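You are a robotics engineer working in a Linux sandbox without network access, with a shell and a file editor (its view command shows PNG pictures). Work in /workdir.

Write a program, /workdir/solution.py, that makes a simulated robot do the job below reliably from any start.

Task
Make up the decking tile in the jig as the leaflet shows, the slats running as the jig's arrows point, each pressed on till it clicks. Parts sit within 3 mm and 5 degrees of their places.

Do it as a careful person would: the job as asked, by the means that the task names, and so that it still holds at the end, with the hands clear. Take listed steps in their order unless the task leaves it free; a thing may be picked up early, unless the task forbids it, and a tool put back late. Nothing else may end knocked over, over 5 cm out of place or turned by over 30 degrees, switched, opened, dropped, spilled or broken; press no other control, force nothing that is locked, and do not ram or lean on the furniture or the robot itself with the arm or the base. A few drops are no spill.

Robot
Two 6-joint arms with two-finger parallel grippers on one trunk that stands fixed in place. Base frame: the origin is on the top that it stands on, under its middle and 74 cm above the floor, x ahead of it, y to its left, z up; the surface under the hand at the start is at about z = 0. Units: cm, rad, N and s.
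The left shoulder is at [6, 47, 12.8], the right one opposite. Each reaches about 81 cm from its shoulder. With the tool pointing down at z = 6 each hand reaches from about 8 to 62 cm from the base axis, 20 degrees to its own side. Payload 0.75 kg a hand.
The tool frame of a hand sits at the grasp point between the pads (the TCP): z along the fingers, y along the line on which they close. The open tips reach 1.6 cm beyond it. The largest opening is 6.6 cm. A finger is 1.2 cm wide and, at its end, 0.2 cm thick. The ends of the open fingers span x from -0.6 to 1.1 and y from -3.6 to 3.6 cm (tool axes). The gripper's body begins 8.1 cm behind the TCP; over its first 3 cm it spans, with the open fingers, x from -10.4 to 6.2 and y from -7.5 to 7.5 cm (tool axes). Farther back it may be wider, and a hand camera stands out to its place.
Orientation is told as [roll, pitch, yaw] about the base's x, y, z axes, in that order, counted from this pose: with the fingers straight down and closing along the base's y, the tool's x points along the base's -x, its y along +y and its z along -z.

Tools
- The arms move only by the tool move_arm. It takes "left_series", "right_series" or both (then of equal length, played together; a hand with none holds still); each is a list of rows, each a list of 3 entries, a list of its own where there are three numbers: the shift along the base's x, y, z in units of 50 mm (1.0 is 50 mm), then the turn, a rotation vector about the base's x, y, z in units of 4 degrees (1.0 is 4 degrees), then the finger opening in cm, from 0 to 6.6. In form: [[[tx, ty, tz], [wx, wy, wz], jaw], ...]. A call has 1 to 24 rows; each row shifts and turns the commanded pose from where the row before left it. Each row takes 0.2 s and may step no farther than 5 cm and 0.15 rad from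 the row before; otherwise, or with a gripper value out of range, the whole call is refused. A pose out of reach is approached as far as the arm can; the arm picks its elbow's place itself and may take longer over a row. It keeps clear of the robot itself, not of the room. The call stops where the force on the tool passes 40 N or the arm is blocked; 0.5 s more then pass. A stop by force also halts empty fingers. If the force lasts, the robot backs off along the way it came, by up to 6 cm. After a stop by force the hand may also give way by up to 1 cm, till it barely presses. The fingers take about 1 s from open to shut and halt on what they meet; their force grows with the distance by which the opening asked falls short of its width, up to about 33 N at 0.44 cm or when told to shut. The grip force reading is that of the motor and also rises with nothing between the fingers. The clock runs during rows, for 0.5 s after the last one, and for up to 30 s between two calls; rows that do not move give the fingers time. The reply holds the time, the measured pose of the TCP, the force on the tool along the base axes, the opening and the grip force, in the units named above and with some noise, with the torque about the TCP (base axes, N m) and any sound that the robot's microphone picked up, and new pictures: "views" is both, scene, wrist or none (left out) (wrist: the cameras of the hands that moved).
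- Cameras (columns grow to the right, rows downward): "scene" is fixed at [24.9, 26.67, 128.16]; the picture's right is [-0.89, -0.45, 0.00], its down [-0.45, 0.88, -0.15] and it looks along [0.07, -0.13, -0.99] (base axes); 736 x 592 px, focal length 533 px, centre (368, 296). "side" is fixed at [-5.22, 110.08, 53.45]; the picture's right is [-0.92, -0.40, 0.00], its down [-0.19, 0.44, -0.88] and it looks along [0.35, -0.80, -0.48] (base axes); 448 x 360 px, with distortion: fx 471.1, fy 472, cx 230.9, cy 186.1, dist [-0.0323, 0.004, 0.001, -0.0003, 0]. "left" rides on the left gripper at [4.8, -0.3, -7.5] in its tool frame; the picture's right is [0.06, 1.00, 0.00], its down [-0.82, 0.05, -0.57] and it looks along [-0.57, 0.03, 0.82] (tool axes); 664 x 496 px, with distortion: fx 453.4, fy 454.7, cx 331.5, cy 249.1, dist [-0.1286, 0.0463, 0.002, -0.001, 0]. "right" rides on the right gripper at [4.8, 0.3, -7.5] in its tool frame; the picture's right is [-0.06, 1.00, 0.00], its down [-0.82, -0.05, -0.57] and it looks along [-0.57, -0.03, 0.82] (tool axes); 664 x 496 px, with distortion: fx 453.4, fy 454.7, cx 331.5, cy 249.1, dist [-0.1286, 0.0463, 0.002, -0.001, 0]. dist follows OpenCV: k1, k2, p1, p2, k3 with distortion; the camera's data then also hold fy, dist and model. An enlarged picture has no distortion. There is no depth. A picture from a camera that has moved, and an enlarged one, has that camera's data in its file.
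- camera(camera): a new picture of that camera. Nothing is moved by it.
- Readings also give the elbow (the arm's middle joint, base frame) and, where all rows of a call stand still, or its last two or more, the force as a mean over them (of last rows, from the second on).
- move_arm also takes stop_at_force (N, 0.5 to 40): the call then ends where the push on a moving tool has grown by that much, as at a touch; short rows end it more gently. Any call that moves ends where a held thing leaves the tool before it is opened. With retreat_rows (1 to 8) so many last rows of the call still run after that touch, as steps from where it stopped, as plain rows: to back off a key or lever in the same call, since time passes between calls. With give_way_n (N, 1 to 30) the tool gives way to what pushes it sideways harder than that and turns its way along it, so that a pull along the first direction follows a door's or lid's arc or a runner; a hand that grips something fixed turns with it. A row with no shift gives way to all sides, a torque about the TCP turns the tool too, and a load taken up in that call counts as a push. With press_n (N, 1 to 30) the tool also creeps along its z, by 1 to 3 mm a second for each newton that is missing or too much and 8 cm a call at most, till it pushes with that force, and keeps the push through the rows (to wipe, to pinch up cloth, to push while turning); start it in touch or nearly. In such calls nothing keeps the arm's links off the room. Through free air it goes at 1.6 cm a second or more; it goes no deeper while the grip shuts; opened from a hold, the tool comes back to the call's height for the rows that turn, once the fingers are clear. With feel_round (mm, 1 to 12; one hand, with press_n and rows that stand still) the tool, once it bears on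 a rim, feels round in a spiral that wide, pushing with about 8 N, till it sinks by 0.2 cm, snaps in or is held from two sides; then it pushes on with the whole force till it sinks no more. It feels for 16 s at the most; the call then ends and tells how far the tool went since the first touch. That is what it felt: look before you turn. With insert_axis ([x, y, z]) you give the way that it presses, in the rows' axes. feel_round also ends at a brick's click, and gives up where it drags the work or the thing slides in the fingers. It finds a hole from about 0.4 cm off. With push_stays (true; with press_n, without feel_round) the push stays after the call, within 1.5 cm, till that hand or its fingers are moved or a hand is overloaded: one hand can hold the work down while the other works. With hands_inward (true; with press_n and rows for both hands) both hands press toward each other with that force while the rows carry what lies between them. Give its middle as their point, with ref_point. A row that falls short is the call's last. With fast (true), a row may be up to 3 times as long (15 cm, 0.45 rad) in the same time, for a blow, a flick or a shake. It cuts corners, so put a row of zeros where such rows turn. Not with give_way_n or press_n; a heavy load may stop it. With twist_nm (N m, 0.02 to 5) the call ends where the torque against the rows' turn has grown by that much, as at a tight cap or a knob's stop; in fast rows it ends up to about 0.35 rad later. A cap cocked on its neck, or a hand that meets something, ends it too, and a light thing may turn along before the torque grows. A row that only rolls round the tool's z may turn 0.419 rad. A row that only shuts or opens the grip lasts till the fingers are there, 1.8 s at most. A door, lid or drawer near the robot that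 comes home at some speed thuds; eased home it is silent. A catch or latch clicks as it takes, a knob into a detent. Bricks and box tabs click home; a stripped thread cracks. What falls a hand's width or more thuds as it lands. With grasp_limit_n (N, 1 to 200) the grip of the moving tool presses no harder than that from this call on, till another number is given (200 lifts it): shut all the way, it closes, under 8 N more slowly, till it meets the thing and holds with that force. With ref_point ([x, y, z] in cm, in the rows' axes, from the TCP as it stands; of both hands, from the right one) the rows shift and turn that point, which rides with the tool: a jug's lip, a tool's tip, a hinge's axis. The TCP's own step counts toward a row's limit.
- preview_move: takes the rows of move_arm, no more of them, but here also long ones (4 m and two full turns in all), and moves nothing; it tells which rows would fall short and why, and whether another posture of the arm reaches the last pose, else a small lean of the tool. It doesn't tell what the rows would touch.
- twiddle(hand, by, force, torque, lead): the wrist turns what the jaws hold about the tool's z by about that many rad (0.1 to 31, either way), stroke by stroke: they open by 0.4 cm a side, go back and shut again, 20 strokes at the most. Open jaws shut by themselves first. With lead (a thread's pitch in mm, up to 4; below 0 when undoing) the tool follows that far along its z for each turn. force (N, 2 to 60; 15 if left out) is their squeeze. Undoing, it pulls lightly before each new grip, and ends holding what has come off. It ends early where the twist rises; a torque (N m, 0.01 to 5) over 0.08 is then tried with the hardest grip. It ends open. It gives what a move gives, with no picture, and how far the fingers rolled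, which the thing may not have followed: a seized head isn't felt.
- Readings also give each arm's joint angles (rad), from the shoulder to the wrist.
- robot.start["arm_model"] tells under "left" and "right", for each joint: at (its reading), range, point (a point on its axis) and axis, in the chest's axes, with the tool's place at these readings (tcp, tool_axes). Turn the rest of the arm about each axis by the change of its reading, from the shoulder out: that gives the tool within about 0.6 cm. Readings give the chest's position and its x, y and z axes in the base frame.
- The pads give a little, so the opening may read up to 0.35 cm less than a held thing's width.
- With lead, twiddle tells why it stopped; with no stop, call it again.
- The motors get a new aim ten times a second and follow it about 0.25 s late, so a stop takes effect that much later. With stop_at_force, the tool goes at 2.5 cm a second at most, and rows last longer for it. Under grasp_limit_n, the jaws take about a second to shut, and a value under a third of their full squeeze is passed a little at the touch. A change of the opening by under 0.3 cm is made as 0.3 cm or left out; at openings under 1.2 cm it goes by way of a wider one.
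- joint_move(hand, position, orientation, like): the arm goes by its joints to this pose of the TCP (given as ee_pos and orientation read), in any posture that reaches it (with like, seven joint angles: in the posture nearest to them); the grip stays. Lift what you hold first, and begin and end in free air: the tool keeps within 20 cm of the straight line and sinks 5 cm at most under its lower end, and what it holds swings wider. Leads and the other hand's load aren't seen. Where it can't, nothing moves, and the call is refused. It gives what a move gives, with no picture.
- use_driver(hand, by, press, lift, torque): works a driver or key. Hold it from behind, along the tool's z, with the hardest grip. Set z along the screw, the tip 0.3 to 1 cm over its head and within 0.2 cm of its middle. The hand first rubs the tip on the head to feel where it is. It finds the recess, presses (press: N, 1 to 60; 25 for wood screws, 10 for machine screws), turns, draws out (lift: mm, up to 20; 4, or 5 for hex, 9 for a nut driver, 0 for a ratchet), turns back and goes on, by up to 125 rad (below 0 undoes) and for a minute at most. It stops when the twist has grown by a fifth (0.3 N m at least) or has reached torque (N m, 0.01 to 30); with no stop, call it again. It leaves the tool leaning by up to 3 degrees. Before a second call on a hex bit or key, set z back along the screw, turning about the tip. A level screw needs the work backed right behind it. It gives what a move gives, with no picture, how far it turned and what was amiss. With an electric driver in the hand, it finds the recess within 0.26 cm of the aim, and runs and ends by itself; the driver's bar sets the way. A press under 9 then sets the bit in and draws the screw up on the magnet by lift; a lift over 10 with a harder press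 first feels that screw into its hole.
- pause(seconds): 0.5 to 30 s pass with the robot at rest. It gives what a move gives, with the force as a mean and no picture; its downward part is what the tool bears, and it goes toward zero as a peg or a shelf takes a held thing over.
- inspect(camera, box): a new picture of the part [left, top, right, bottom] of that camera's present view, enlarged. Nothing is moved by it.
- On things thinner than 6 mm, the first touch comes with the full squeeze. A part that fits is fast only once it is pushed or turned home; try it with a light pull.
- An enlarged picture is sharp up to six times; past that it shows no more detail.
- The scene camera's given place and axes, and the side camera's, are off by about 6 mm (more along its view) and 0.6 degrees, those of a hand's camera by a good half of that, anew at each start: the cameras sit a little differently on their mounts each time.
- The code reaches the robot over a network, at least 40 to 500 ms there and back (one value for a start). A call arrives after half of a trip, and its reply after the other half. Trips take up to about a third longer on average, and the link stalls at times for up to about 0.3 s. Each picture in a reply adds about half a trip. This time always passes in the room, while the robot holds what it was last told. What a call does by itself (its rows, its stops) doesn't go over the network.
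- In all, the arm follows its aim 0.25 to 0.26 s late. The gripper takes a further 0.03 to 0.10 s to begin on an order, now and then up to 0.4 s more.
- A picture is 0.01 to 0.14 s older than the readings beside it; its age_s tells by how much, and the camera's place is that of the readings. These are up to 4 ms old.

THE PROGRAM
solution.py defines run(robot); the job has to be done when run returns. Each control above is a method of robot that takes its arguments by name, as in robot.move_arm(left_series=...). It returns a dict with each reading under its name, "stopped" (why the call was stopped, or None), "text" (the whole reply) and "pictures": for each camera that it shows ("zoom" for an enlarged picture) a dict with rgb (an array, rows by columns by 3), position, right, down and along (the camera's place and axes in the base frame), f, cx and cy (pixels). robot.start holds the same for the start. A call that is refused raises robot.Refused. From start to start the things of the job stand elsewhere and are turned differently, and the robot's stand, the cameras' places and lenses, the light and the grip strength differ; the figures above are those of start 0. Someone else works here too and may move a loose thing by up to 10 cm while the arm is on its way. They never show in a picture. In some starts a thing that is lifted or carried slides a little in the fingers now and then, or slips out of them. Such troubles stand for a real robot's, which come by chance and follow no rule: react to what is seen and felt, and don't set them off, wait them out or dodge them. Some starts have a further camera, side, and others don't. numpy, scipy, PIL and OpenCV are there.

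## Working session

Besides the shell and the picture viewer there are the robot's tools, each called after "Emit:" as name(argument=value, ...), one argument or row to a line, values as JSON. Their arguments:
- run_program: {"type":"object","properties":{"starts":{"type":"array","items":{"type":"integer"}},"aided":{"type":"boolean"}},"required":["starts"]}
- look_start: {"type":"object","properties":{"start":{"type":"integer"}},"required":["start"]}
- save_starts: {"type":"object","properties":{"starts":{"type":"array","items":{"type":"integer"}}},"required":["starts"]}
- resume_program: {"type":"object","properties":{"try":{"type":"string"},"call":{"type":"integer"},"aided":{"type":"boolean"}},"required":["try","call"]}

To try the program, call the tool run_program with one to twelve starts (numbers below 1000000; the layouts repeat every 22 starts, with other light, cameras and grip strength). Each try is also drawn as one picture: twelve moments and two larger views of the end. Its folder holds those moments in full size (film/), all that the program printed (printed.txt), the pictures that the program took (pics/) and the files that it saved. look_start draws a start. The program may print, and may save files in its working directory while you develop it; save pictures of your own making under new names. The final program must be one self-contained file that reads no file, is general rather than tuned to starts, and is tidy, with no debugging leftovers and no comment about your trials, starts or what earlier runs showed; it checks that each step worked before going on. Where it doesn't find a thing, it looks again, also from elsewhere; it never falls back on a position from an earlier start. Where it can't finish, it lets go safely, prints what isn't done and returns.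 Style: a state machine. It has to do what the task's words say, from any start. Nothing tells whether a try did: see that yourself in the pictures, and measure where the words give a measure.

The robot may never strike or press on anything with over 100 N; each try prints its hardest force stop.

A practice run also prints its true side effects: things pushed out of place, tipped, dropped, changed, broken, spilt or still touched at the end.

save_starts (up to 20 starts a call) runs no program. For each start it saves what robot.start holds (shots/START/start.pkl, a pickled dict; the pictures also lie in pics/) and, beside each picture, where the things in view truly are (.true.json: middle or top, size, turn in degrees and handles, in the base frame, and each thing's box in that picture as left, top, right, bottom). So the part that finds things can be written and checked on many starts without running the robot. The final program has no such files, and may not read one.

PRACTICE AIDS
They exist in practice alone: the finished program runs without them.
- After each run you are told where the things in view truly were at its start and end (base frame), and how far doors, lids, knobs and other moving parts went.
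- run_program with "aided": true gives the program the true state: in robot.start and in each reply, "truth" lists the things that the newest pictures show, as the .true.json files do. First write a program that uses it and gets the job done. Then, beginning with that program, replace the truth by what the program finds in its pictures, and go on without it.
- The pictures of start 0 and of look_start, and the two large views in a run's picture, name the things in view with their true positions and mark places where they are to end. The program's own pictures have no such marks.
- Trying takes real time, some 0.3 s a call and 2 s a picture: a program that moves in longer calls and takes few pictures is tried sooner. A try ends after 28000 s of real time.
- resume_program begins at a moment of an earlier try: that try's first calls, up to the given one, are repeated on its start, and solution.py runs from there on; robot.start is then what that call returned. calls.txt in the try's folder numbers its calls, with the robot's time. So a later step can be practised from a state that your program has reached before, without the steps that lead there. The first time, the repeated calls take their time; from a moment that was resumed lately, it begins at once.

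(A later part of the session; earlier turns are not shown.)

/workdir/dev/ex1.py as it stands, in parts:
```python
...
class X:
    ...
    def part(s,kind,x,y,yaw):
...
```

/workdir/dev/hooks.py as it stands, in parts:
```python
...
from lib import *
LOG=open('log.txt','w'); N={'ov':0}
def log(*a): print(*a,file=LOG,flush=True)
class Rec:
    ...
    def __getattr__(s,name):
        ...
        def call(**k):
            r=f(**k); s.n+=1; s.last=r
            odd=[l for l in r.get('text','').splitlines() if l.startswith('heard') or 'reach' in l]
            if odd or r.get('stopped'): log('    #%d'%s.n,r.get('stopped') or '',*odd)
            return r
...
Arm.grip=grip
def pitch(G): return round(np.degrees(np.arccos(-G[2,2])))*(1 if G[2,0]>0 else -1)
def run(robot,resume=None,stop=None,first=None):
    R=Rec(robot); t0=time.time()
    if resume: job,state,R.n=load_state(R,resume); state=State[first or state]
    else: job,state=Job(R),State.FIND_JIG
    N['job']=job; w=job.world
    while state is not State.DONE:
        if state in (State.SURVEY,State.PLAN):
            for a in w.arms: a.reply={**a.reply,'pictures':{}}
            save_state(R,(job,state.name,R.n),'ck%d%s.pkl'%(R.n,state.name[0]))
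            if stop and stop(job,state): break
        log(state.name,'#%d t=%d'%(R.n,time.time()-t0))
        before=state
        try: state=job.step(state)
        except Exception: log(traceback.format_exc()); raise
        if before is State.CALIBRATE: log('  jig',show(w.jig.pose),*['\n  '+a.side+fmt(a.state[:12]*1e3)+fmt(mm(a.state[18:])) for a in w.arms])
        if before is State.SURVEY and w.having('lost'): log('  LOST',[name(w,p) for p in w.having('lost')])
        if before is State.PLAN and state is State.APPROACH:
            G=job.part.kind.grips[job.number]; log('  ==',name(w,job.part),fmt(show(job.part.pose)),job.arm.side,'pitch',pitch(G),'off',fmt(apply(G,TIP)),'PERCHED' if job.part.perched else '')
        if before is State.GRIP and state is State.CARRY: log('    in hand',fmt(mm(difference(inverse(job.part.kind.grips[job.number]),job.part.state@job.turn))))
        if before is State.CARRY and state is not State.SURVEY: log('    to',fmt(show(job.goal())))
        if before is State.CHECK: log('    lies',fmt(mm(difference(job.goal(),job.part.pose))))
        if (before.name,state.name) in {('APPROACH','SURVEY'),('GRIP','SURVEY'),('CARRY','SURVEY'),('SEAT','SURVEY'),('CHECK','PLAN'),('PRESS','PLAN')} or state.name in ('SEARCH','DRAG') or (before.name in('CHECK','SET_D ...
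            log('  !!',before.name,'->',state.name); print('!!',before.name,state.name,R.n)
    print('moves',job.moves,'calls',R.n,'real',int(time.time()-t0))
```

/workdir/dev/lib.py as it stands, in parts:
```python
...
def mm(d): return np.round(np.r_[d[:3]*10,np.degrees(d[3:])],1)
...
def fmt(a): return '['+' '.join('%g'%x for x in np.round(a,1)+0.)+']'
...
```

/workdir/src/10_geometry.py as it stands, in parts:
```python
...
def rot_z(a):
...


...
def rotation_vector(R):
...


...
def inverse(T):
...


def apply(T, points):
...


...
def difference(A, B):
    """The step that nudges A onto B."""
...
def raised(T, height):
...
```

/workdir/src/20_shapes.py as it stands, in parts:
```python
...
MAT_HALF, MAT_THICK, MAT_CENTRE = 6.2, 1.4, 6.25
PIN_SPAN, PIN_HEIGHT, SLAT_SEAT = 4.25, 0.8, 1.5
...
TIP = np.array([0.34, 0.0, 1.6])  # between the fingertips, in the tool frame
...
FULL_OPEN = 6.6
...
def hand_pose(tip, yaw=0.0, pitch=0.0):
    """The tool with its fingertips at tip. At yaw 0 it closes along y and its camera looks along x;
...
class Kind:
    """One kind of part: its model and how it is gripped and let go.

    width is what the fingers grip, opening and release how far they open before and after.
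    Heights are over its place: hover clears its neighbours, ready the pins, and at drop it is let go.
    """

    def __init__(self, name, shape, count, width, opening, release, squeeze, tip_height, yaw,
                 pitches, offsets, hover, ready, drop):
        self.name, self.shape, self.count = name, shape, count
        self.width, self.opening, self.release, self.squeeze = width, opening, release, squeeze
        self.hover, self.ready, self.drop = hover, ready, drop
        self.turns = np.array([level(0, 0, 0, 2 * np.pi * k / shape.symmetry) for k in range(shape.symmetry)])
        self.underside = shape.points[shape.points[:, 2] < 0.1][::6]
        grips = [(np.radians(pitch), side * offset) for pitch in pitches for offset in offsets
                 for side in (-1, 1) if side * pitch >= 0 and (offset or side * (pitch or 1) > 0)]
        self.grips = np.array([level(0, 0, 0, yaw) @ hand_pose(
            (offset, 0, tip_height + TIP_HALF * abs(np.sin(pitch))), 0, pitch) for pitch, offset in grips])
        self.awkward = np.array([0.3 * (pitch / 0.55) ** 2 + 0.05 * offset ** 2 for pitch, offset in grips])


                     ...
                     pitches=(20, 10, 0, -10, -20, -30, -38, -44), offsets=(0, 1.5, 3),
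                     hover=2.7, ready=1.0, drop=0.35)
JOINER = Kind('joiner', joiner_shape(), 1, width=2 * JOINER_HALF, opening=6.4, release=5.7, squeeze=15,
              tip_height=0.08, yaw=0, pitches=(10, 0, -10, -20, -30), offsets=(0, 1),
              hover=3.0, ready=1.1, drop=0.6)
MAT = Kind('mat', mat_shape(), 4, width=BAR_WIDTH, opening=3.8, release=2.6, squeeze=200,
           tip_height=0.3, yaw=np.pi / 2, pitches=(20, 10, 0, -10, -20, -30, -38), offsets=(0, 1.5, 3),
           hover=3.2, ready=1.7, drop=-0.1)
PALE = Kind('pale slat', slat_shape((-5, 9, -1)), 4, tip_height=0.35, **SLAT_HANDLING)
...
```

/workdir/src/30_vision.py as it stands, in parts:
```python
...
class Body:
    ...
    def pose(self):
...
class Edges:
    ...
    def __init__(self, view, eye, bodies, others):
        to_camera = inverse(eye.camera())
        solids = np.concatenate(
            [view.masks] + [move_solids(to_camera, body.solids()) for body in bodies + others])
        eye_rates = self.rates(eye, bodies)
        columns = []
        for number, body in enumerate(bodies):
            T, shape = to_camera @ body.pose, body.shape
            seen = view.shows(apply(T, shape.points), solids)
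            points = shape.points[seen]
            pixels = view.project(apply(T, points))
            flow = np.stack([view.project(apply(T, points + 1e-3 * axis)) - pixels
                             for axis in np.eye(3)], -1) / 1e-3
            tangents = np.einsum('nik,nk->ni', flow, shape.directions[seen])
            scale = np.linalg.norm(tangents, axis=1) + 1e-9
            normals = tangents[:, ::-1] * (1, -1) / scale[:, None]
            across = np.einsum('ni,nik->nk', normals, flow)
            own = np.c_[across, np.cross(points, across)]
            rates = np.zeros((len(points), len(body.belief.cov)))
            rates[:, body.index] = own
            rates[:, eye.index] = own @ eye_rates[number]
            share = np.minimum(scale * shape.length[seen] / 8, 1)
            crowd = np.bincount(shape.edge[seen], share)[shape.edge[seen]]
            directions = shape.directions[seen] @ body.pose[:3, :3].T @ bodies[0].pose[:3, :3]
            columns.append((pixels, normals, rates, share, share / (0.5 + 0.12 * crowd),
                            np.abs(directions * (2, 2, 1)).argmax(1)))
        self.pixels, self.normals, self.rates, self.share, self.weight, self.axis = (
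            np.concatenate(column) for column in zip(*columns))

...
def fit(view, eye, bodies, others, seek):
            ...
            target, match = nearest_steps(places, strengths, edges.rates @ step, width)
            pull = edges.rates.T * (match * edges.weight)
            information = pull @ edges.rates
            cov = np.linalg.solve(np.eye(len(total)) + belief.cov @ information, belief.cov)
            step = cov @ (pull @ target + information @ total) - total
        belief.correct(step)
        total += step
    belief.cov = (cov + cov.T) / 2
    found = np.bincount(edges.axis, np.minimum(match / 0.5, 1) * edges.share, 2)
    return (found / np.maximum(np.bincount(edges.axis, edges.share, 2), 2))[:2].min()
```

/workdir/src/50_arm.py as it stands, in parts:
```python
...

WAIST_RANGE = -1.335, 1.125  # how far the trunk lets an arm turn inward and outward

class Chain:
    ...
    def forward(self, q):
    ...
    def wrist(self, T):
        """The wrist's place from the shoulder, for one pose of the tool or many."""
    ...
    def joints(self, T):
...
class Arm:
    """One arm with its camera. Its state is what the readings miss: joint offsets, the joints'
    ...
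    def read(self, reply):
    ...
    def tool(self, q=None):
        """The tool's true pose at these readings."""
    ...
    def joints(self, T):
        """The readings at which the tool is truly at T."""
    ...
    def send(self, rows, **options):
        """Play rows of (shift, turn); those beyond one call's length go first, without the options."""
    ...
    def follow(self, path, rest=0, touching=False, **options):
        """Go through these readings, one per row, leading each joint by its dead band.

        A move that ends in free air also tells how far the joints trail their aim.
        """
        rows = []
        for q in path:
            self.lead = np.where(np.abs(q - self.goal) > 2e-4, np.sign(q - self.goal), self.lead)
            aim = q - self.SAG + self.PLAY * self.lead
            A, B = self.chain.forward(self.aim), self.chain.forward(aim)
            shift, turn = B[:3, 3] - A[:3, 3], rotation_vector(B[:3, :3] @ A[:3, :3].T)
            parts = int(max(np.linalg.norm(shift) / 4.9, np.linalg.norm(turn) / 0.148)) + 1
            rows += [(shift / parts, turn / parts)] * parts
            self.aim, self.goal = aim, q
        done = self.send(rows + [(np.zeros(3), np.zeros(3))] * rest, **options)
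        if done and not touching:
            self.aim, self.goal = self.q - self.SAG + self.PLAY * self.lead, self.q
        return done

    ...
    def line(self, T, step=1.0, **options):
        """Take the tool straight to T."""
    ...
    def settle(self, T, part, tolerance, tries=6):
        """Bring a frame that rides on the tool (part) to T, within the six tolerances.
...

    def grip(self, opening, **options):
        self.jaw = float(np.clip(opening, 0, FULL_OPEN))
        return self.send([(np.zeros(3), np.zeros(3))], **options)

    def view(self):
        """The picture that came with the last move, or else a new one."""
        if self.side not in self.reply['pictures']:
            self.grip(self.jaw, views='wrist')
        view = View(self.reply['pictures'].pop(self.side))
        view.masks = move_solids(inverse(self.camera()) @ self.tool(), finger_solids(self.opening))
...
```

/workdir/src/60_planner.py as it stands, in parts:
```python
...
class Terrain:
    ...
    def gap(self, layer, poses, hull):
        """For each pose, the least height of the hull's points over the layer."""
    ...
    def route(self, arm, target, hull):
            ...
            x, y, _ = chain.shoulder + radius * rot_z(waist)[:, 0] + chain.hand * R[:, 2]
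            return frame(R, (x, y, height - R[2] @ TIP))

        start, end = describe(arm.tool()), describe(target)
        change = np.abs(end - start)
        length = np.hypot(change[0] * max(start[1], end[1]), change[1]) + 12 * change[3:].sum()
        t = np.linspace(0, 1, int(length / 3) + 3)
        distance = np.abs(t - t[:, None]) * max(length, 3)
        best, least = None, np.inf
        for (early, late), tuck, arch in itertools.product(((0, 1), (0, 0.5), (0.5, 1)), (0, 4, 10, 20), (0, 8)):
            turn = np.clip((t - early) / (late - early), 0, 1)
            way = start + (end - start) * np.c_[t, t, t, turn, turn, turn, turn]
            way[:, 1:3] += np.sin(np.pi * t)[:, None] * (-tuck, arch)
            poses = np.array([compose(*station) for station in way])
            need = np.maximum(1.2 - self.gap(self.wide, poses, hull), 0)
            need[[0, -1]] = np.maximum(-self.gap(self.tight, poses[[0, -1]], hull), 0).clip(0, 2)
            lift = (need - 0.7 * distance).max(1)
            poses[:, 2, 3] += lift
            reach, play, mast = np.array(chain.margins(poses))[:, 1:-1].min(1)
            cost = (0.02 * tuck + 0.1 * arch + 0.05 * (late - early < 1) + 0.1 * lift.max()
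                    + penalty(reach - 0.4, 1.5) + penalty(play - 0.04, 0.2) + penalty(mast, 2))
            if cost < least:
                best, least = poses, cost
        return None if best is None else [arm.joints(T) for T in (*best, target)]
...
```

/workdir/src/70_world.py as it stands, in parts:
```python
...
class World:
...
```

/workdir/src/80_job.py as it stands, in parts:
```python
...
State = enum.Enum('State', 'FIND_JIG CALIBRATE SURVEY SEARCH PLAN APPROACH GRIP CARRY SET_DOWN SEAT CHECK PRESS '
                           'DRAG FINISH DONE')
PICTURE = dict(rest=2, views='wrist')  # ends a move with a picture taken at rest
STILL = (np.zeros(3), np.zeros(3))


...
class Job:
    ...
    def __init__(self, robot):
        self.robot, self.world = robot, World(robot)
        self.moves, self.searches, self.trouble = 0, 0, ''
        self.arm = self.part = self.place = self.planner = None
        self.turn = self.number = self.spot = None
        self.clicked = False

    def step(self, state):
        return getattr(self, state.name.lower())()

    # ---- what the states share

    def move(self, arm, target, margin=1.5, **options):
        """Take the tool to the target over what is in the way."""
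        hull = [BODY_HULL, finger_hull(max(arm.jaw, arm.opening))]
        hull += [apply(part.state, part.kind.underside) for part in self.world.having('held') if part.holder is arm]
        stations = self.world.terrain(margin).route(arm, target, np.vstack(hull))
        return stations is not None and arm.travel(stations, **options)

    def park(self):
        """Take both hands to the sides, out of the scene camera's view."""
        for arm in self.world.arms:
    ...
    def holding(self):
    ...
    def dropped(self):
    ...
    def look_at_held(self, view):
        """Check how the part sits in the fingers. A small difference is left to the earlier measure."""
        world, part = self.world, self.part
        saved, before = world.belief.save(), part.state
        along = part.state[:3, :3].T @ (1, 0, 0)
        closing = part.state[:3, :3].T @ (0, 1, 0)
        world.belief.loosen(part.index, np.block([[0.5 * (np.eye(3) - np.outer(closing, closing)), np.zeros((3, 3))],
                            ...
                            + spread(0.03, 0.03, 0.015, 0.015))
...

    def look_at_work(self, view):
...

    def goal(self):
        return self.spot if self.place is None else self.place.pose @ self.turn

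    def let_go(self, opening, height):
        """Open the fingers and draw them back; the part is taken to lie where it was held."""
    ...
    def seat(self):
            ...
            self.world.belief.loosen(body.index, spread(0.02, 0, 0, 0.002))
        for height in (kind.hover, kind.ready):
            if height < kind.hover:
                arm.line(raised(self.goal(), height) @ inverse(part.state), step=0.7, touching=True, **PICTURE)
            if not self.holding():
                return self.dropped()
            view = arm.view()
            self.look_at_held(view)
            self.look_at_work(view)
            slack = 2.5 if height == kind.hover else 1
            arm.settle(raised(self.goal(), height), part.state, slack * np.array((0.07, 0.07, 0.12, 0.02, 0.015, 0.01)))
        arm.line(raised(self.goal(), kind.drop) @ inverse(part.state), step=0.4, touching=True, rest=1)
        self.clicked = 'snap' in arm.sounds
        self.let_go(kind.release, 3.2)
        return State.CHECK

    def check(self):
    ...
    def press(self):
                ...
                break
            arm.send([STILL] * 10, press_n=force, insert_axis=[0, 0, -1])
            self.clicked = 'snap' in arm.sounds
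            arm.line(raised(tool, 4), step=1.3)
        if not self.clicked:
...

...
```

```bash
cd /workdir
python - <<'E'
def sub(p,a,b):
    s=open(p).read(); assert s.count(a)==1,(p,a,s.count(a)); open(p,'w').write(s.replace(a,b))
p='src/30_vision.py'
sub(p,"""            directions = shape.directions[seen] @ body.pose[:3, :3].T @ bodies[0].pose[:3, :3]
""","""            lengthwise = np.abs(shape.directions[seen] @ body.pose[:3, :3].T @ bodies[0].pose[:3, 0]) > 0.7
""")
sub(p,"""share / (0.5 + 0.12 * crowd),
                            np.abs(directions * (2, 2, 1)).argmax(1)))""","""share / (0.5 + 0.12 * crowd), lengthwise))""")
sub(p,"self.weight, self.axis = (","self.weight, self.lengthwise = (")
sub(p,"""    found = np.bincount(edges.axis, np.minimum(match / 0.5, 1) * edges.share, 2)
    return (found / np.maximum(np.bincount(edges.axis, edges.share, 2), 2))[:2].min()""",
"""    found = np.bincount(edges.lengthwise, np.minimum(match / 0.5, 1) * edges.share, 2)
    return (found / np.maximum(np.bincount(edges.lengthwise, edges.share, 2), 2)).min()""")
p='src/60_planner.py'
sub(p,"""            need = np.maximum(1.2 - self.gap(self.wide, poses, hull), 0)
""","""            need = np.maximum(1.2 - self.gap(ceiling, poses, hull), 0)
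""")
sub(p,"""        best, least = None, np.inf
        for (early""","""        ceiling = np.maximum(self.wide, MAT_THICK + PIN_HEIGHT)  # a part may have been moved anywhere
        best, least = None, np.inf
        for (early""")
p='src/50_arm.py'
sub(p,"""    def grip(self, opening, **options):
        self.jaw = float(np.clip(opening, 0, FULL_OPEN))
        return self.send([(np.zeros(3), np.zeros(3))], **options)
""","""    def grip(self, opening, **options):
        self.jaw = float(np.clip(opening, 0, FULL_OPEN))
        return self.send([STILL], **options)

    def push_down(self, force, rows, **options):
        \"\"\"Returns whether a click was heard.\"\"\"
        self.send([STILL] * rows, press_n=force, insert_axis=[0, 0, -1], **options)
        return 'snap' in self.sounds
""")
sub(p,"rows + [(np.zeros(3), np.zeros(3))] * rest","rows + [STILL] * rest")
sub(p,"WAIST_RANGE =","STILL = np.zeros(3), np.zeros(3)  # a row that neither shifts nor turns\nWAIST_RANGE =")
p='src/80_job.py'
sub(p,"STILL = (np.zeros(3), np.zeros(3))\n","")
sub(p,"        along = part.state[:3, :3].T @ (1, 0, 0)\n","")
sub(p,"""        for height in (kind.hover, kind.ready):
            if height < kind.hover:
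                arm.line(raised(self.goal(), height) @ inverse(part.state), step=0.7, touching=True, **PICTURE)
            if not self.holding():
                return self.dropped()
            view = arm.view()
            self.look_at_held(view)
            self.look_at_work(view)
            slack = 2.5 if height == kind.hover else 1
            arm.settle(raised(self.goal(), height), part.state, slack * np.array((0.07, 0.07, 0.12, 0.02, 0.015, 0.01)))
        arm.line(raised(self.goal(), kind.drop) @ inverse(part.state), step=0.4, touching=True, rest=1)
        self.clicked = 'snap' in arm.sounds
        self.let_go(kind.release, 3.2)
        return State.CHECK
""","""        self.clicked = False
        if not self.line_up(kind.hover, 2.5):
            return self.dropped()
        for _ in range(3):
            arm.line(raised(self.goal(), kind.ready) @ inverse(part.state), step=0.7, touching=True, **PICTURE)
            if not self.line_up(kind.ready, 1):
                return self.dropped()
            if kind is JOINER:
                break
            self.clicked = arm.push_down(10, 3, feel_round=4)
            arm.follow([arm.q], touching=True)
            if self.clicked or part.pose[2, 3] - self.goal()[2, 3] < 0.55:
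                break
        self.let_go(kind.release, 3.2)
        return State.CHECK
""")
sub(p,"""    def goal(self):
""","""    def line_up(self, height, slack):
        \"\"\"Bring the held part exactly over its place. Returns whether it is still held.\"\"\"
        if self.holding():
            view = self.arm.view()
            self.look_at_held(view)
            self.look_at_work(view)
            self.arm.settle(raised(self.goal(), height), self.part.state,
                            slack * np.array((0.08, 0.08, 0.15, 0.02, 0.015, 0.012)), 4)
        return self.holding()

    def goal(self):
""")
sub(p,"""            arm.send([STILL] * 10, press_n=force, insert_axis=[0, 0, -1])
            self.clicked = 'snap' in arm.sounds
""","""            self.clicked = arm.push_down(force, 10)
""")
p='src/20_shapes.py'
sub(p,"hover clears its neighbours, ready the pins, and at drop it is let go.","hover clears its neighbours, and ready what it is set down on.")
sub(p,"offsets, hover, ready, drop):","offsets, hover, ready):")
sub(p,"self.hover, self.ready, self.drop = hover, ready, drop","self.hover, self.ready = hover, ready")
sub(p,"hover=2.7, ready=1.0, drop=0.35)","hover=2.7, ready=1.2)")
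sub(p,"hover=3.0, ready=1.1, drop=0.6)","hover=3.0, ready=0.85)")
sub(p,"hover=3.2, ready=1.7, drop=-0.1)","hover=3.2, ready=1.8)")
p='dev/hooks.py'
sub(p,"r=f(**k); s.n+=1; s.last=r","t=time.time(); r=f(**k); s.n+=1; s.last=r; N['call']+=time.time()-t")
sub(p,"N={'ov':0}","N={'ov':0,'call':0}")
sub(p,"or 'reach' in l]","or 'reach' in l or 'went since' in l]")
sub(p,"log('    #%d'%s.n,r.get('stopped') or '',*odd)","log('    #%d'%s.n,(r.get('stopped') or '').replace('; the commanded pose is now the measured one',''),*odd)")
sub(p,"'#%d t=%d'%(R.n,time.time()-t0))","'#%d t=%d call=%d sim=%d'%(R.n,time.time()-t0,N['call'],R.last.get('time_s',0)))")
sub(p,"def pitch(G)","""_push=Arm.push_down
def push(s,*a,**k):
    j=N['job']; r=_push(s,*a,**k)
    if j.part.status=='held': log('    felt to',fmt(mm(difference(j.goal(),j.part.pose))),r)
    else: log('    pressed',a[0],fmt(10*apply(inverse(j.place.pose)@s.tool(),TIP)),s.reply[s.side+'_wrist_force'],r)
    return r
Arm.push_down=push
def pitch(G)""")
E
cat > solution.py <<'E'
import sys; sys.path.insert(0,'/workdir/dev')
import hooks
def run(robot): hooks.run(robot, stop=lambda j,s: j.moves>=26)
E
cd tmp; python det.py 0 7 19
```

```text
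0 (True, False, True) [37.09 10.95  1.39  1.13  0.03] [0. 0. 0. 0. 0.] 17 17 0 err 1.69  2.9s 0.3s
7 (True, False, True) [38.16  9.28  1.4  -0.09  0.04] [0. 0. 0. 0. 0.] 17 17 0 err 1.43  2.7s 0.3s
19 (True, False, True) [26.49  9.53  1.39 -0.14  0.08] [0. 0. 0. 0. 0.] 17 17 0 err 1.41  2.4s 0.2s
```

Emit:
run_program(
  starts=[2],
)

```text
start 2: the program ran to its end; ended at 2287 s after 728 calls; force stops 12, the hardest at 50 N; side effects: none; picture: runs/020_start2/film.png
truly, at the start (base frame, cm): corner joiner middle [54.7, 29.7, 0.9], turned 150.0 degrees; tile mat middle [25.2, 43.9, 1.1], turned -38.0 degrees; tile mat middle [20.7, 21.3, 1.1], turned -62.0 degrees; tile mat middle [41.4, 22.2, 1.1], turned -101.0 degrees; tile mat middle [46.1, 44.8, 1.1], turned 13.0 degrees; dark slat middle [11.4, -13.0, 0.9], turned -26.0 degrees; pale slat middle [29.7, -39.5, 0.9], turned -89.0 degrees; dark slat middle [37.1, -41.8, 0.9], turned -90.0 degrees; dark slat middle [69.0, -30.7, 0.9], turned 177.0 degrees; pale slat middle [52.3, -20.8, 0.9], turned 86.0 degrees; dark slat middle [18.9, -35.0, 0.9], turned -120.0 degrees; dark slat middle [27.6, -21.8, 0.9], turned -84.0 degrees; pale slat middle [43.6, -26.3, 0.9], turned -68.0 degrees; dark slat middle [40.1, -54.5, 0.9], turned -4.0 degrees; dark slat middle [52.6, -37.2, 0.9], turned -5.0 degrees; pale slat middle [34.9, -22.5, 0.9], turned -80.0 degrees
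truly, at the end (base frame, cm): corner joiner middle [37.5, -0.1, 1.8], turned 0.0 degrees; tile mat middle [43.9, 6.1, 2.5], turned 180.0 degrees; tile mat middle [31.1, -6.4, 2.5], turned 180.0 degrees; tile mat middle [43.7, -6.4, 2.5], turned -90.0 degrees; tile mat middle [31.6, -4.6, 4.7], turned 164.0 degrees; dark slat middle [11.4, -13.0, 0.9], turned -26.0 degrees; pale slat middle [29.7, -39.5, 0.9], turned -89.0 degrees; dark slat middle [37.1, -41.8, 0.9], turned -90.0 degrees; dark slat middle [69.0, -30.7, 0.9], turned 177.0 degrees; pale slat middle [46.6, 6.1, 4.3], turned 179.0 degrees; dark slat middle [18.9, -35.0, 0.9], turned -120.0 degrees; dark slat middle [27.6, -21.8, 0.9], turned -84.0 degrees; pale slat middle [43.6, -26.3, 0.9], turned -68.0 degrees; dark slat middle [40.1, -54.5, 0.9], turned -4.0 degrees; dark slat middle [52.6, -37.2, 0.9], turned -5.0 degrees; pale slat middle [34.9, -22.5, 0.9], turned -80.0 degrees
!! GRIP SURVEY 36
!! CHECK PLAN 186
!! CHECK SURVEY 205
!! PRESS PLAN 225
!! PRESS PLAN 253
!! CHECK PLAN 286
!! PRESS PLAN 313
!! CHECK SURVEY 347
!! CHECK SURVEY 384
!! PRESS PLAN 417
!! CHECK SURVEY 454
!! CHECK PLAN 492
!! CHECK PLAN 525
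!! CHECK SURVEY 557
!! PRESS PLAN 587
!! CHECK PLAN 626
!! CHECK SURVEY 657
!! CHECK SURVEY 681
!! CHECK SURVEY 703
!! CHECK SURVEY 728
moves 26 calls 728 real 2646
```

```bash
cd /workdir; grep -v "tight\|^    grip" runs/020_start2/log.txt | cut -c1-200 | sed -n 1,235p
```

```text
FIND_JIG #0 t=0 call=0 sim=0
    ov1 #5 scene leaf  0.00 [-1.1 -2.6 0 0 0 0.2]
    ov2 #5 scene leaf  0.00 [6.3 -13 0 0 0 -2.4]
    ov3 #5 scene leaf  0.00 [-3.4 0.8 0 0 0 -1.9]
CALIBRATE #5 t=10 call=9 sim=0
    ov4 #7  fing  0.96 [4.6 0 1.7 0 0.5 0]
    ov5 #7  jig  0.90 [8.5 8.7 -1.5 1.5 -1.1 1.4]
    ov6 #8  jig  0.89 [1.7 -0.7 0.7 -0.2 0.3 -0.1]
    ov7 #10  jig  0.98 [-0.6 0.1 -0.3 -0.1 -0.2 0]
    ov8 #12  jig  0.92 [0.2 0 -0.3 -0.1 0.1 0]
    ov9 #13  jig  0.86 [-0.2 -0.2 0.2 -0.1 0.1 0]
    ov10 #17  fing  1.00 [3.1 3.3 -5.6 0.1 0.3 -0.3]
    ov11 #17  jig  0.91 [7.4 -6.6 -5.7 -1.2 0.6 -1]
    ov12 #18  jig  0.96 [-1.8 1.3 2 0.3 0.6 0.3]
    ov13 #20  jig  0.97 [-0.3 -0.7 -0.3 -0.2 0 -0.1]
    ov14 #23  jig  0.89 [-1.5 0.7 0 0.1 0 0]
    ov15 #25  jig  0.82 [0.6 -1 0 -0.1 0 -0.1]
  jig [37.85  0.09  1.4   0.32  0.02] 
  left[16.2 -8.7 10.1 -28.9 -10.9 44.2 0 0.7 1.7 0 -0.5 0][-0.3 3.7 1.1 -0.7 0 0] 
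  right[5 -1.6 2 -2 -29.1 -15.1 0 -0.5 0.1 0 4.1 0][-3.4 -0.6 6.4 0 0.1 0.4]
SURVEY #29 t=80 call=77 sim=0
    ov16 #30 scene leaf  0.00 [-0.7 -2.2 0 0 0 0.3]
    ov17 #30 scene leaf  0.00 [0.1 -4.5 0 0 0 0.8]
    ov18 #30 scene leaf  0.00 [-5.3 -4.1 0 0 0 -5]
    ov19 #30 scene mat1  0.64 [1.7 1.6 0 0 0 -1.4]
    ov20 #30 scene mat4  0.60 [-0.9 -1.6 0 0 0 0.3]
PLAN #30 t=84 call=78 sim=0
  == joiner0 [55 30.1 0 57.5 0] left pitch 10 off [0 0 0.2] 
APPROACH #30 t=84 call=78 sim=0
    ov21 #32  joiner0  1.00 [-2.6 1.3 1.1 0.1 0.1 2.7]
GRIP #32 t=90 call=83 sim=140
  !! GRIP -> SURVEY
SURVEY #36 t=93 call=87 sim=146
    ov22 #39 scene leaf  0.00 [-0.7 -2.2 0 0 0 0.3]
    ov23 #39 scene leaf  0.00 [5.9 0.4 0 0 0 -4.1]
    ov24 #39 scene leaf  0.00 [-3.7 -5.1 0 0 0 -4.4]
PLAN #39 t=99 call=92 sim=0
  == joiner0 [55 30.1 0 57.5 0] left pitch -10 off [0 0 0.2] 
APPROACH #39 t=100 call=92 sim=0
    ov25 #41  joiner0  0.94 [-2.1 1 0.1 0 -0.2 2.6]
GRIP #41 t=105 call=98 sim=166
    settle 1.0 in 3 [0.1 -0.2 0.7 0.1 -1 0.1]
    ov26 #47  joiner0  0.98 [0 0 -0.1 0 -0.2 0]
    in hand [0.7 0.1 0.7 0 0.8 0]
CARRY #48 t=111 call=104 sim=176
    to [37.8 0.1 0.9 -89.7 0]
SEAT #50 t=119 call=111 sim=186
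    ov27 #50  joiner0  0.83 [0 0 -0.1 0 -0.1 0]
    ov29 #50  jig  0.95 [0 -0.2 -0.5 0 0 0]
    settle 1.0 in 0 [-0.8 1.6 3.7 -0.2 -0.3 0.3]
    ov30 #51  joiner0  0.93 [-0.1 0 0.2 0.1 0.1 0]
    ov32 #51  jig  0.00 [-0.1 -1.4 0 0.1 0 -0.1]
    settle 1.1 in 4 [0.6 -0.5 -0.4 -1.3 0.1 -0.2]
    release at [0.6 -0.5 8.1 -1.3 0.1 -0.2] F [0.6, -2.1, 1.3] held 4.93
CHECK #57 t=128 call=120 sim=197
    ov33 #57  jig  0.96 [0.1 0 -0.1 0 -0.1 0]
    ov34 #57  joiner0  0.94 [-2.5 -0.2 1.1 -1.4 0.6 -0.6]
    lies [0 0 0 0 0 90]
SURVEY #57 t=129 call=120 sim=197
    ov35 #60 scene leaf  0.00 [-0.7 -2.2 0 0 0 0.3]
    ov36 #60 scene leaf  0.00 [0.1 -0.3 0 0 0 -1.6]
    ov37 #60 scene leaf  0.00 [-3.7 -5.1 0 0 0 -4.4]
PLAN #60 t=136 call=126 sim=0
  == mat1 [46.2 45.3 0 13.4 0] left pitch 0 off [0 0 0.3] 
APPROACH #60 t=136 call=126 sim=0
    ov38 #62  mat1  0.89 [-2 -2.6 0.8 0 -0.2 0.1]
GRIP #62 t=141 call=132 sim=218
    settle 0.4 in 1 [-0.3 0.1 0.3 -0.2 -0.2 -0.3]
    ov39 #66  mat1  0.86 [-0.1 0.1 0.1 -0.1 -0.1 0]
    in hand [-0.2 0 1 -0.2 -0.3 -0.1]
CARRY #67 t=147 call=137 sim=225
    to [31.6 6.3 1.4 90.3 0]
SEAT #70 t=161 call=151 sim=242
    ov40 #70  mat1  0.94 [0.1 0.1 -0.1 0 0.2 0.1]
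    ov42 #70  jig  0.96 [0.1 -0.5 0 -0.1 0 0]
    settle 1.0 in 0 [-1.1 2 0.2 0.1 0.4 0.7]
    ov43 #71  mat1  0.85 [0 0.5 0 -0.4 0 0]
    ov45 #71  jig  0.00 [0 0 0 0 0 0]
    settle 1.1 in 4 [-0.1 -0.2 -0.2 -0.1 0.9 -0.2]
    #76 stopped in row 3 (left hand): it sank and bears again, or is held from two sides the left tool went since the first touch: [-0.44, 0.47, -0.84]
    felt to [0.2 1.5 0 -1.4 2.6 0] False
    release at [-1.2 0.6 0.9 -1.7 3.1 0.1] F [4.5, -6.6, -2.6] held 1.33
CHECK #79 t=186 call=175 sim=263
    ov46 #79  jig  0.96 [0 0 -0.4 0 -0.1 0]
    ov47 #79  mat1  0.67 [-1 0.5 -0.9 -0.4 -0.3 -0.1]
    lies [0 0 0 0 0 0]
SURVEY #79 t=186 call=175 sim=263
    ov48 #82 scene leaf  0.00 [-0.7 -2.2 0 0 0 0.3]
    ov49 #82 scene leaf  0.00 [-9.1 6.9 0 0 0 -4.1]
    ov50 #82 scene leaf  0.00 [0 -2.7 0 0 0 -1.6]
PLAN #82 t=196 call=185 sim=0
  == mat2 [25.2 44.2 0 141.9 0] left pitch 10 off [0 0 0.4] 
APPROACH #82 t=196 call=185 sim=0
    ov51 #84  mat2  0.73 [-1.6 2.9 -0.1 -0.1 -0.2 0]
GRIP #84 t=203 call=192 sim=286
    settle 0.9 in 1 [2 0.9 -0.6 0.3 -0.4 0.2]
    ov52 #88  mat2  0.83 [-1.9 0.3 -0.1 -0.1 0 0]
    in hand [-0.2 1.9 -1 -0.7 0.2 0.2]
CARRY #89 t=209 call=198 sim=293
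    to [44.1 6.4 1.4 0.3 0]
SEAT #91 t=219 call=207 sim=303
    ov53 #91  mat2  0.84 [0.1 -0.1 -3 0 -0.4 -0.2]
    ov54 #91  jig  0.50 [-0.4 -0.2 0.3 -0.1 0.1 0.2]
    settle 0.7 in 2 [0.3 -0.2 2.7 -0.2 -0.7 -0.2]
    ov55 #94  mat2  0.87 [0 0 0 -0.1 0 0]
    ov57 #94  jig  0.00 [0 -0.3 0.3 -0.1 0 0.1]
    settle 1.0 in 4 [-0.3 0.8 -1.1 0.2 -0.3 -0.1]
    #99 stopped in row 3 (left hand): it sank and bears again, or is held from two sides the left tool went since the first touch: [-0.2, 0.21, -1.05]
    felt to [1.1 0.1 0.1 -0.6 -1.5 0.2] False
    release at [1.4 -1.3 1.5 -0.8 -1.6 0.2] F [-0.5, -0.6, -3.3] held 1.33
CHECK #102 t=237 call=225 sim=323
    ov58 #102  jig  1.00 [-0.2 0 0.2 0.1 0.3 0]
    ov59 #102  mat2  0.92 [1.2 -1.4 -0.6 0 -0.6 -0.1]
    lies [0 0 0 0 0 0]
SURVEY #102 t=238 call=225 sim=323
    ov60 #105 scene leaf  0.00 [-0.7 -2.2 0 0 0 0.3]
    ov61 #105 scene leaf  0.00 [5.9 0.2 0 0 0 -4]
    ov62 #105 scene leaf  0.00 [-3 0 0 0 0 -2.1]
PLAN #105 t=246 call=232 sim=0
  == mat3 [20.8 21.4 0 118.1 0] left pitch 10 off [0 0 0.4] 
APPROACH #105 t=246 call=232 sim=0
    ov63 #107  mat3  0.87 [-0.7 0.4 0.2 -0.1 -0.2 0.5]
GRIP #107 t=252 call=238 sim=345
    settle 1.6 in 3 [-2 -0.2 1.1 -0.6 1.1 0.3]
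    ov64 #113  mat3  0.83 [0 0 -0.1 0 -0.1 0]
    in hand [-0.1 -1.4 1.1 1 -0.5 0.4]
CARRY #114 t=258 call=244 sim=354
    to [31.6 -6.2 1.4 0.3 0]
SEAT #117 t=268 call=254 sim=369
    ov65 #117  mat3  0.93 [0.1 -0.1 -0.1 0.2 0.3 -0.2]
    ov67 #117  jig  0.82 [0.3 0.2 0.1 -0.1 0 0]
    settle 0.4 in 1 [-0.1 0.6 -1.4 -0.2 -0.7 -0.1]
    ov68 #119  mat3  0.89 [-0.1 -0.1 0 0.3 -0.2 -0.2]
    ov70 #119  jig  0.78 [0.4 0 0 0 0 0]
    settle 1.5 in 4 [-0.3 -1.2 -0.6 -0.3 0.8 -0.1]
    #124  the left tool went since the first touch: [-0.23, 0.29, -0.44]
    felt to [-0.9 0.3 -0.1 -2.2 0.2 -0.7] False
    release at [-1 0 -0.2 -4.9 -0.8 -1] F [-0.2, -2.0, 18.6] held 1.33
CHECK #127 t=298 call=284 sim=400
    ov71 #127  jig  0.47 [0.1 0 1.6 0.2 0 -0.1]
    ov72 #127  mat3  1.00 [-0.8 0.9 -1.9 -0.7 0.1 -0.6]
    lies [0 0 0 0 0 0]
SURVEY #127 t=299 call=284 sim=400
    ov73 #131 scene leaf  0.00 [-0.7 -2.2 0 0 0 0.3]
    ov74 #131 scene leaf  0.00 [0 -4.7 0 0 0 -1.7]
    ov75 #131 scene leaf  0.00 [6.6 -2.3 0 0 0 0.5]
PLAN #131 t=308 call=293 sim=0
  == mat4 [41.6 22.4 0 80.3 0] left pitch 10 off [0 0 0.4] 
APPROACH #131 t=309 call=293 sim=0
    ov76 #133  mat4  0.89 [-0.6 0.9 0.2 -0.1 -0.2 -0.5]
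GRIP #133 t=315 call=299 sim=426
    settle 0.6 in 2 [-0.3 -0.9 0.2 0.3 -0.1 -0.2]
    ov77 #138  mat4  0.86 [1.7 0.1 -0.3 -0.1 -0.1 -0.1]
    in hand [-0.3 -1.7 2.1 -0.4 0.3 -0.3]
CARRY #139 t=321 call=305 sim=434
    to [15 5 0 -90 0]
SET_DOWN #142 t=332 call=316 sim=448
    ov78 #142  mat4  1.00 [0.2 0.2 -0.2 -0.1 0.4 0.3]
    release at [-2 -0.7 1.1 -0.2 0.2 0.1] F [-0.1, -1.6, 1.9] held 1.29
SURVEY #145 t=336 call=319 sim=454
    ov80 #148 scene leaf  0.00 [-0.7 -2.2 0 0 0 0.3]
    ov81 #148 scene leaf  0.00 [0 -5.1 0 0 0 -1.7]
    ov82 #148 scene leaf  0.00 [6.3 -3.1 0 0 0 0.3]
PLAN #148 t=342 call=325 sim=0
  == mat4 [15 5.3 0 -89.9 0] right pitch 20 off [0 0 0.5] 
APPROACH #148 t=343 call=325 sim=0
    ov83 #151  mat4  0.82 [0.7 0.5 0.6 0 0.4 -0.2]
GRIP #151 t=351 call=333 sim=481
    settle 0.9 in 1 [0.8 -0.1 0.6 -0.4 -0.4 0]
    ov84 #155  mat4  0.88 [0.1 0 0.1 0 0.1 -0.1]
    in hand [0.4 0.2 -1.1 -0.6 -0.6 0.2]
CARRY #156 t=356 call=337 sim=488
    to [44.1 -6.1 1.4 90.3 0]
SEAT #158 t=364 call=345 sim=499
    ov85 #158  mat4  0.98 [-0.2 0.2 0 -0.1 -0.3 0.1]
    ov87 #158  jig  0.97 [-0.2 0 -0.6 -0.1 0 0]
    settle 0.7 in 0 [-0.3 1.3 0.8 0.3 0.7 0.2]
    ov88 #159  mat4  0.63 [0 0.2 0 -0.1 0 0]
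    ov90 #159  jig  0.93 [-0.2 -0.2 0.3 0 -0.1 0]
    settle 1.0 in 2 [-0.3 -0.8 0.3 0.1 -0.2 -0.1]
    #162  the right tool went since the first touch: [-0.22, -0.15, -0.14]
    felt to [-1.3 0.9 -0.6 -0.5 -0.5 -0.6] False
    release at [1.7 -2.3 -1 -2.5 -1.6 -1.1] F [-4.9, -4.6, 30.3] held 1.33
CHECK #165 t=395 call=376 sim=528
    ov91 #165  jig  0.88 [-0.2 0.2 1.3 0.1 0.1 0.1]
    ov92 #165  mat4  0.62 [1.4 1.1 -1.5 0.5 -0.3 -0.1]
    lies [0 0 0 0 0 0]
SURVEY #165 t=396 call=376 sim=528
    ov93 #168 scene leaf  0.00 [-0.7 -2.3 0 0 0 0.3]
    ov94 #168 scene leaf  0.00 [6.5 1.7 0 0 0 0]
    ov95 #168 scene leaf  0.00 [0 -0.4 0 0 0 0.9]
PLAN #168 t=405 call=385 sim=0
  == pale5 [53 -20.8 0 86.8 0] right pitch 0 off [0 0 0.4] 
APPROACH #168 t=406 call=385 sim=0
    ov96 #170  pale5  1.00 [0.6 1.8 0.2 0 0 -0.3]
GRIP #170 t=412 call=391 sim=552
    settle 1.0 in 1 [0.4 1.5 0.6 0.8 0.1 0.3]
    ov97 #174  pale5  1.00 [0.1 1.5 -0.1 0 -0.2 -0.5]
    in hand [0.6 0.2 0.3 1 0 -0.1]
CARRY #175 t=416 call=395 sim=559
    to [31.6 -6.2 2.9 0.2 0]
SEAT #177 t=422 call=401 sim=567
    ov98 #177  pale5  0.99 [-0.2 -0.1 0 -0.1 -0.1 0]
    ov100 #177  jig  0.78 [-0.5 0.5 0.2 0 0 0.1]
    settle 0.8 in 0 [0.6 1 3.1 -0.5 -0.2 0]
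    ov101 #178  pale5  0.98 [-0.1 0 0 0 0 0]
    ov103 #178  jig  0.93 [0.1 -0.2 0.1 0 0 -0.1]
    settle 1.1 in 4 [-0.8 0.5 0.5 -0.2 1 0]
    #183  the right tool went since the first touch: [-0.22, 0.05, -0.25]
    felt to [-1.4 1.5 -1.3 -0.7 0.6 -0.6] False
    release at [-1 1.5 -3.1 -0.9 -0.3 -1] F [-4.2, -19.4, 29.8] held 3.54
CHECK #186 t=465 call=443 sim=598
    ov104 #186  jig  0.55 [0.2 -0.6 -0.1 -0.1 0.1 -0.2]
    ov105 #186  pale5  1.00 [-1.2 2.2 4.7 -4.6 -0.4 0.1]
    lies [-1.2 2.2 6.1 -4.6 -0.4 0.1]
  !! CHECK -> PLAN
PLAN #186 t=466 call=443 sim=598
  == pale5 [31.5 -6 3.5 0.4 4.6] right pitch 10 off [0 0 0.4] PERCHED
APPROACH #186 t=467 call=443 sim=598
    ov106 #187  pale5  1.00 [-1.8 6.6 -0.1 -8.6 -1.5 7.6]
GRIP #187 t=471 call=447 sim=603
    settle 5.6 in 3 [-0.7 1 -3.9 -0.3 0.1 -0.3]
    ov107 #193  pale5  0.92 [0.1 0.9 -0.8 0 0.1 0.9]
    in hand [-1.1 -0.2 -4.6 -0.4 0 0.7]
CARRY #194 t=479 call=455 sim=612
    to [44.3 -6 2.9 -89.5 0]
SEAT #196 t=485 call=461 sim=620
    ov108 #196  pale5  1.00 [0.6 0 -0.1 -0.4 0.6 0]
    ov110 #196  jig  0.94 [-0.8 -0.3 -0.2 0.1 -0.2 0.2]
    settle 0.8 in 0 [1.6 0 -1.3 -0.4 -0.7 -0.2]
    ov111 #197  pale5  1.00 [0 0 0 0 0.1 0]
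    ov113 #197  jig  0.97 [0 0.1 0.3 0 0.1 0]
    settle 1.4 in 4 [0.5 -0.4 -2 -0.5 -0.5 0]
    #202  the right tool went since the first touch: [-0.54, -0.53, -0.4]
    felt to [1.2 -3.3 1.1 2.3 3 0.7] False
```

```bash
cd /workdir
cat > dev/ex2.py <<'E'
import lib
from lib import *
def run(robot):
    w=World(robot); out=[]
    cmd={a.side:a.chain.forward(a.q-a.SAG) for a in w.arms}
    def go(qs):
        n=1+int(max(np.abs(a.chain.joints(cmd[a.side])-q).max() for a,q in zip(w.arms,qs))/.06); S={}
        for a,q in zip(w.arms,qs):
            q0=a.chain.joints(cmd[a.side]); rows=[]
            for k in range(1,n+1):
                A=cmd[a.side]; B=a.chain.forward(q0+(q-q0)*k/n); rows.append([list((B[:3,3]-A[:3,3])/5),list(np.degrees(rotation_vector(B[:3,:3]@A[:3,:3].T))/4),6.6]); cmd[a.side]=B
            S[a.side+'_series']=rows
        r=robot.move_arm(**S)
        for a in w.arms: a.read(r)
        out.append((np.array(qs),np.array([a.q for a in w.arms])))
    for rad,pitch in ((57,0),(47,0),(35,0),(57,-.6)):
        q=[]
        for a in w.arms:
            yaw=-np.sign(a.chain.shoulder[1])*.1; T=hand_pose((0,0,9),yaw,pitch); T[:2,3]+=(rad*rot_z(yaw)[:,0]-a.chain.wrist(T))[:2]; q.append(a.chain.joints(T))
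        q=np.array(q); go(q)
        d=np.array([1,1,-1,1,1,1])*1e-3
        for k in (30,-30,30,33,36,39,42,-30,-33,-36,-39,-42): go(q+k*d)
    pickle.dump(out,open('lag.pkl','wb'))
E
cat > solution.py <<'E'
import sys; sys.path.insert(0,'/workdir/dev')
from ex2 import run
E
```

```text
(no output)
```

Emit:
run_program(
  starts=[2,7,14],
)

```text
start 2: the program ran to its end; ended at 72 s after 52 calls; force stops 0; side effects: none; picture: runs/021_start2/film.png
truly, at the start (base frame, cm): corner joiner middle [54.7, 29.7, 0.9], turned 150.0 degrees; tile mat middle [25.2, 43.9, 1.1], turned -38.0 degrees; tile mat middle [20.7, 21.3, 1.1], turned -62.0 degrees; tile mat middle [41.4, 22.2, 1.1], turned -101.0 degrees; tile mat middle [46.1, 44.8, 1.1], turned 13.0 degrees; dark slat middle [11.4, -13.0, 0.9], turned -26.0 degrees; pale slat middle [29.7, -39.5, 0.9], turned -89.0 degrees; dark slat middle [37.1, -41.8, 0.9], turned -90.0 degrees; dark slat middle [69.0, -30.7, 0.9], turned 177.0 degrees; pale slat middle [52.3, -20.8, 0.9], turned 86.0 degrees; dark slat middle [18.9, -35.0, 0.9], turned -120.0 degrees; dark slat middle [27.6, -21.8, 0.9], turned -84.0 degrees; pale slat middle [43.6, -26.3, 0.9], turned -68.0 degrees; dark slat middle [40.1, -54.5, 0.9], turned -4.0 degrees; dark slat middle [52.6, -37.2, 0.9], turned -5.0 degrees; pale slat middle [34.9, -22.5, 0.9], turned -80.0 degrees
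truly, at the end (base frame, cm): corner joiner middle [54.7, 29.7, 0.9], turned 150.0 degrees; tile mat middle [25.2, 43.9, 1.1], turned -38.0 degrees; tile mat middle [20.7, 21.3, 1.1], turned -62.0 degrees; tile mat middle [41.4, 22.2, 1.1], turned -101.0 degrees; tile mat middle [46.1, 44.8, 1.1], turned 13.0 degrees; dark slat middle [11.4, -13.0, 0.9], turned -26.0 degrees; pale slat middle [29.7, -39.5, 0.9], turned -89.0 degrees; dark slat middle [37.1, -41.8, 0.9], turned -90.0 degrees; dark slat middle [69.0, -30.7, 0.9], turned 177.0 degrees; pale slat middle [52.3, -20.8, 0.9], turned 86.0 degrees; dark slat middle [18.9, -35.0, 0.9], turned -120.0 degrees; dark slat middle [27.6, -21.8, 0.9], turned -84.0 degrees; pale slat middle [43.6, -26.3, 0.9], turned -68.0 degrees; dark slat middle [40.1, -54.5, 0.9], turned -4.0 degrees; dark slat middle [52.6, -37.2, 0.9], turned -5.0 degrees; pale slat middle [34.9, -22.5, 0.9], turned -80.0 degrees

start 7: the program ran to its end; ended at 65 s after 52 calls; force stops 0; side effects: none; picture: runs/021_start7/film.png
truly, at the start (base frame, cm): corner joiner middle [61.2, 33.6, 0.9], turned 109.0 degrees; tile mat middle [26.4, 51.4, 1.1], turned -86.0 degrees; tile mat middle [15.3, 25.9, 1.1], turned -157.0 degrees; tile mat middle [36.5, 34.7, 1.1], turned -101.0 degrees; tile mat middle [50.0, 54.3, 1.1], turned 53.0 degrees; dark slat middle [20.0, -17.3, 0.9], turned 12.0 degrees; pale slat middle [29.5, -33.0, 0.9], turned -80.0 degrees; dark slat middle [36.2, -31.4, 0.9], turned -90.0 degrees; dark slat middle [54.6, -16.3, 0.9], turned -86.0 degrees; pale slat middle [48.9, -13.5, 0.9], turned -90.0 degrees; dark slat middle [14.2, -30.1, 0.9], turned -26.0 degrees; dark slat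 middle [13.2, 0.1, 0.9], turned -9.0 degrees; pale slat middle [41.8, -11.0, 0.9], turned -89.0 degrees; dark slat middle [42.2, -26.6, 0.9], turned -87.0 degrees; dark slat middle [66.8, -27.7, 0.9], turned 155.0 degrees; pale slat middle [35.5, -11.5, 0.9], turned 81.0 degrees
truly, at the end (base frame, cm): corner joiner middle [61.2, 33.6, 0.9], turned 109.0 degrees; tile mat middle [26.4, 51.4, 1.1], turned -86.0 degrees; tile mat middle [15.3, 25.9, 1.1], turned -157.0 degrees; tile mat middle [36.5, 34.7, 1.1], turned -101.0 degrees; tile mat middle [50.0, 54.3, 1.1], turned 53.0 degrees; dark slat middle [20.0, -17.3, 0.9], turned 12.0 degrees; pale slat middle [29.5, -33.0, 0.9], turned -80.0 degrees; dark slat middle [36.2, -31.4, 0.9], turned -90.0 degrees; dark slat middle [54.6, -16.3, 0.9], turned -86.0 degrees; pale slat middle [48.9, -13.5, 0.9], turned -90.0 degrees; dark slat middle [14.2, -30.1, 0.9], turned -26.0 degrees; dark slat middle [13.2, 0.1, 0.9], turned -9.0 degrees; pale slat middle [41.8, -11.0, 0.9], turned -89.0 degrees; dark slat middle [42.2, -26.6, 0.9], turned -87.0 degrees; dark slat middle [66.8, -27.7, 0.9], turned 155.0 degrees; pale slat middle [35.5, -11.5, 0.9], turned 81.0 degrees

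start 14: the program ran to its end; ended at 63 s after 52 calls; force stops 0; side effects: none; picture: runs/021_start14/film.png
truly, at the start (base frame, cm): corner joiner middle [58.9, 24.0, 0.9], turned 50.0 degrees; tile mat middle [16.3, 31.6, 1.1], turned 55.0 degrees; tile mat middle [16.0, 12.8, 1.1], turned -64.0 degrees; tile mat middle [49.3, 10.1, 1.1], turned 178.0 degrees; tile mat middle [37.6, 26.7, 1.1], turned 70.0 degrees; dark slat middle [12.6, -13.9, 0.9], turned -39.0 degrees; pale slat middle [29.5, -46.2, 0.9], turned -166.0 degrees; dark slat middle [39.0, -59.5, 0.9], turned -115.0 degrees; dark slat middle [64.3, -36.0, 0.9], turned 8.0 degrees; pale slat middle [53.2, -32.6, 0.9], turned -86.0 degrees; dark slat middle [19.8, -58.1, 0.9], turned -37.0 degrees; dark slat middle [21.0, -29.9, 0.9], turned -74.0 degrees; pale slat middle [42.9, -31.1, 0.9], turned -88.0 degrees; dark slat middle [51.5, -49.0, 0.9], turned -177.0 degrees; dark slat middle [67.9, -47.0, 0.9], turned -106.0 degrees; pale slat middle [29.3, -34.6, 0.9], turned -82.0 degrees
truly, at the end (base frame, cm): corner joiner middle [58.9, 24.0, 0.9], turned 50.0 degrees; tile mat middle [16.3, 31.6, 1.1], turned 55.0 degrees; tile mat middle [16.0, 12.8, 1.1], turned -64.0 degrees; tile mat middle [49.3, 10.1, 1.1], turned 178.0 degrees; tile mat middle [37.6, 26.7, 1.1], turned 70.0 degrees; dark slat middle [12.6, -13.9, 0.9], turned -39.0 degrees; pale slat middle [29.5, -46.2, 0.9], turned -166.0 degrees; dark slat middle [39.0, -59.5, 0.9], turned -115.0 degrees; dark slat middle [64.3, -36.0, 0.9], turned 8.0 degrees; pale slat middle [53.2, -32.6, 0.9], turned -86.0 degrees; dark slat middle [19.8, -58.1, 0.9], turned -37.0 degrees; dark slat middle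 [21.0, -29.9, 0.9], turned -74.0 degrees; pale slat middle [42.9, -31.1, 0.9], turned -88.0 degrees; dark slat middle [51.5, -49.0, 0.9], turned -177.0 degrees; dark slat middle [67.9, -47.0, 0.9], turned -106.0 degrees; pale slat middle [29.3, -34.6, 0.9], turned -82.0 degrees
```

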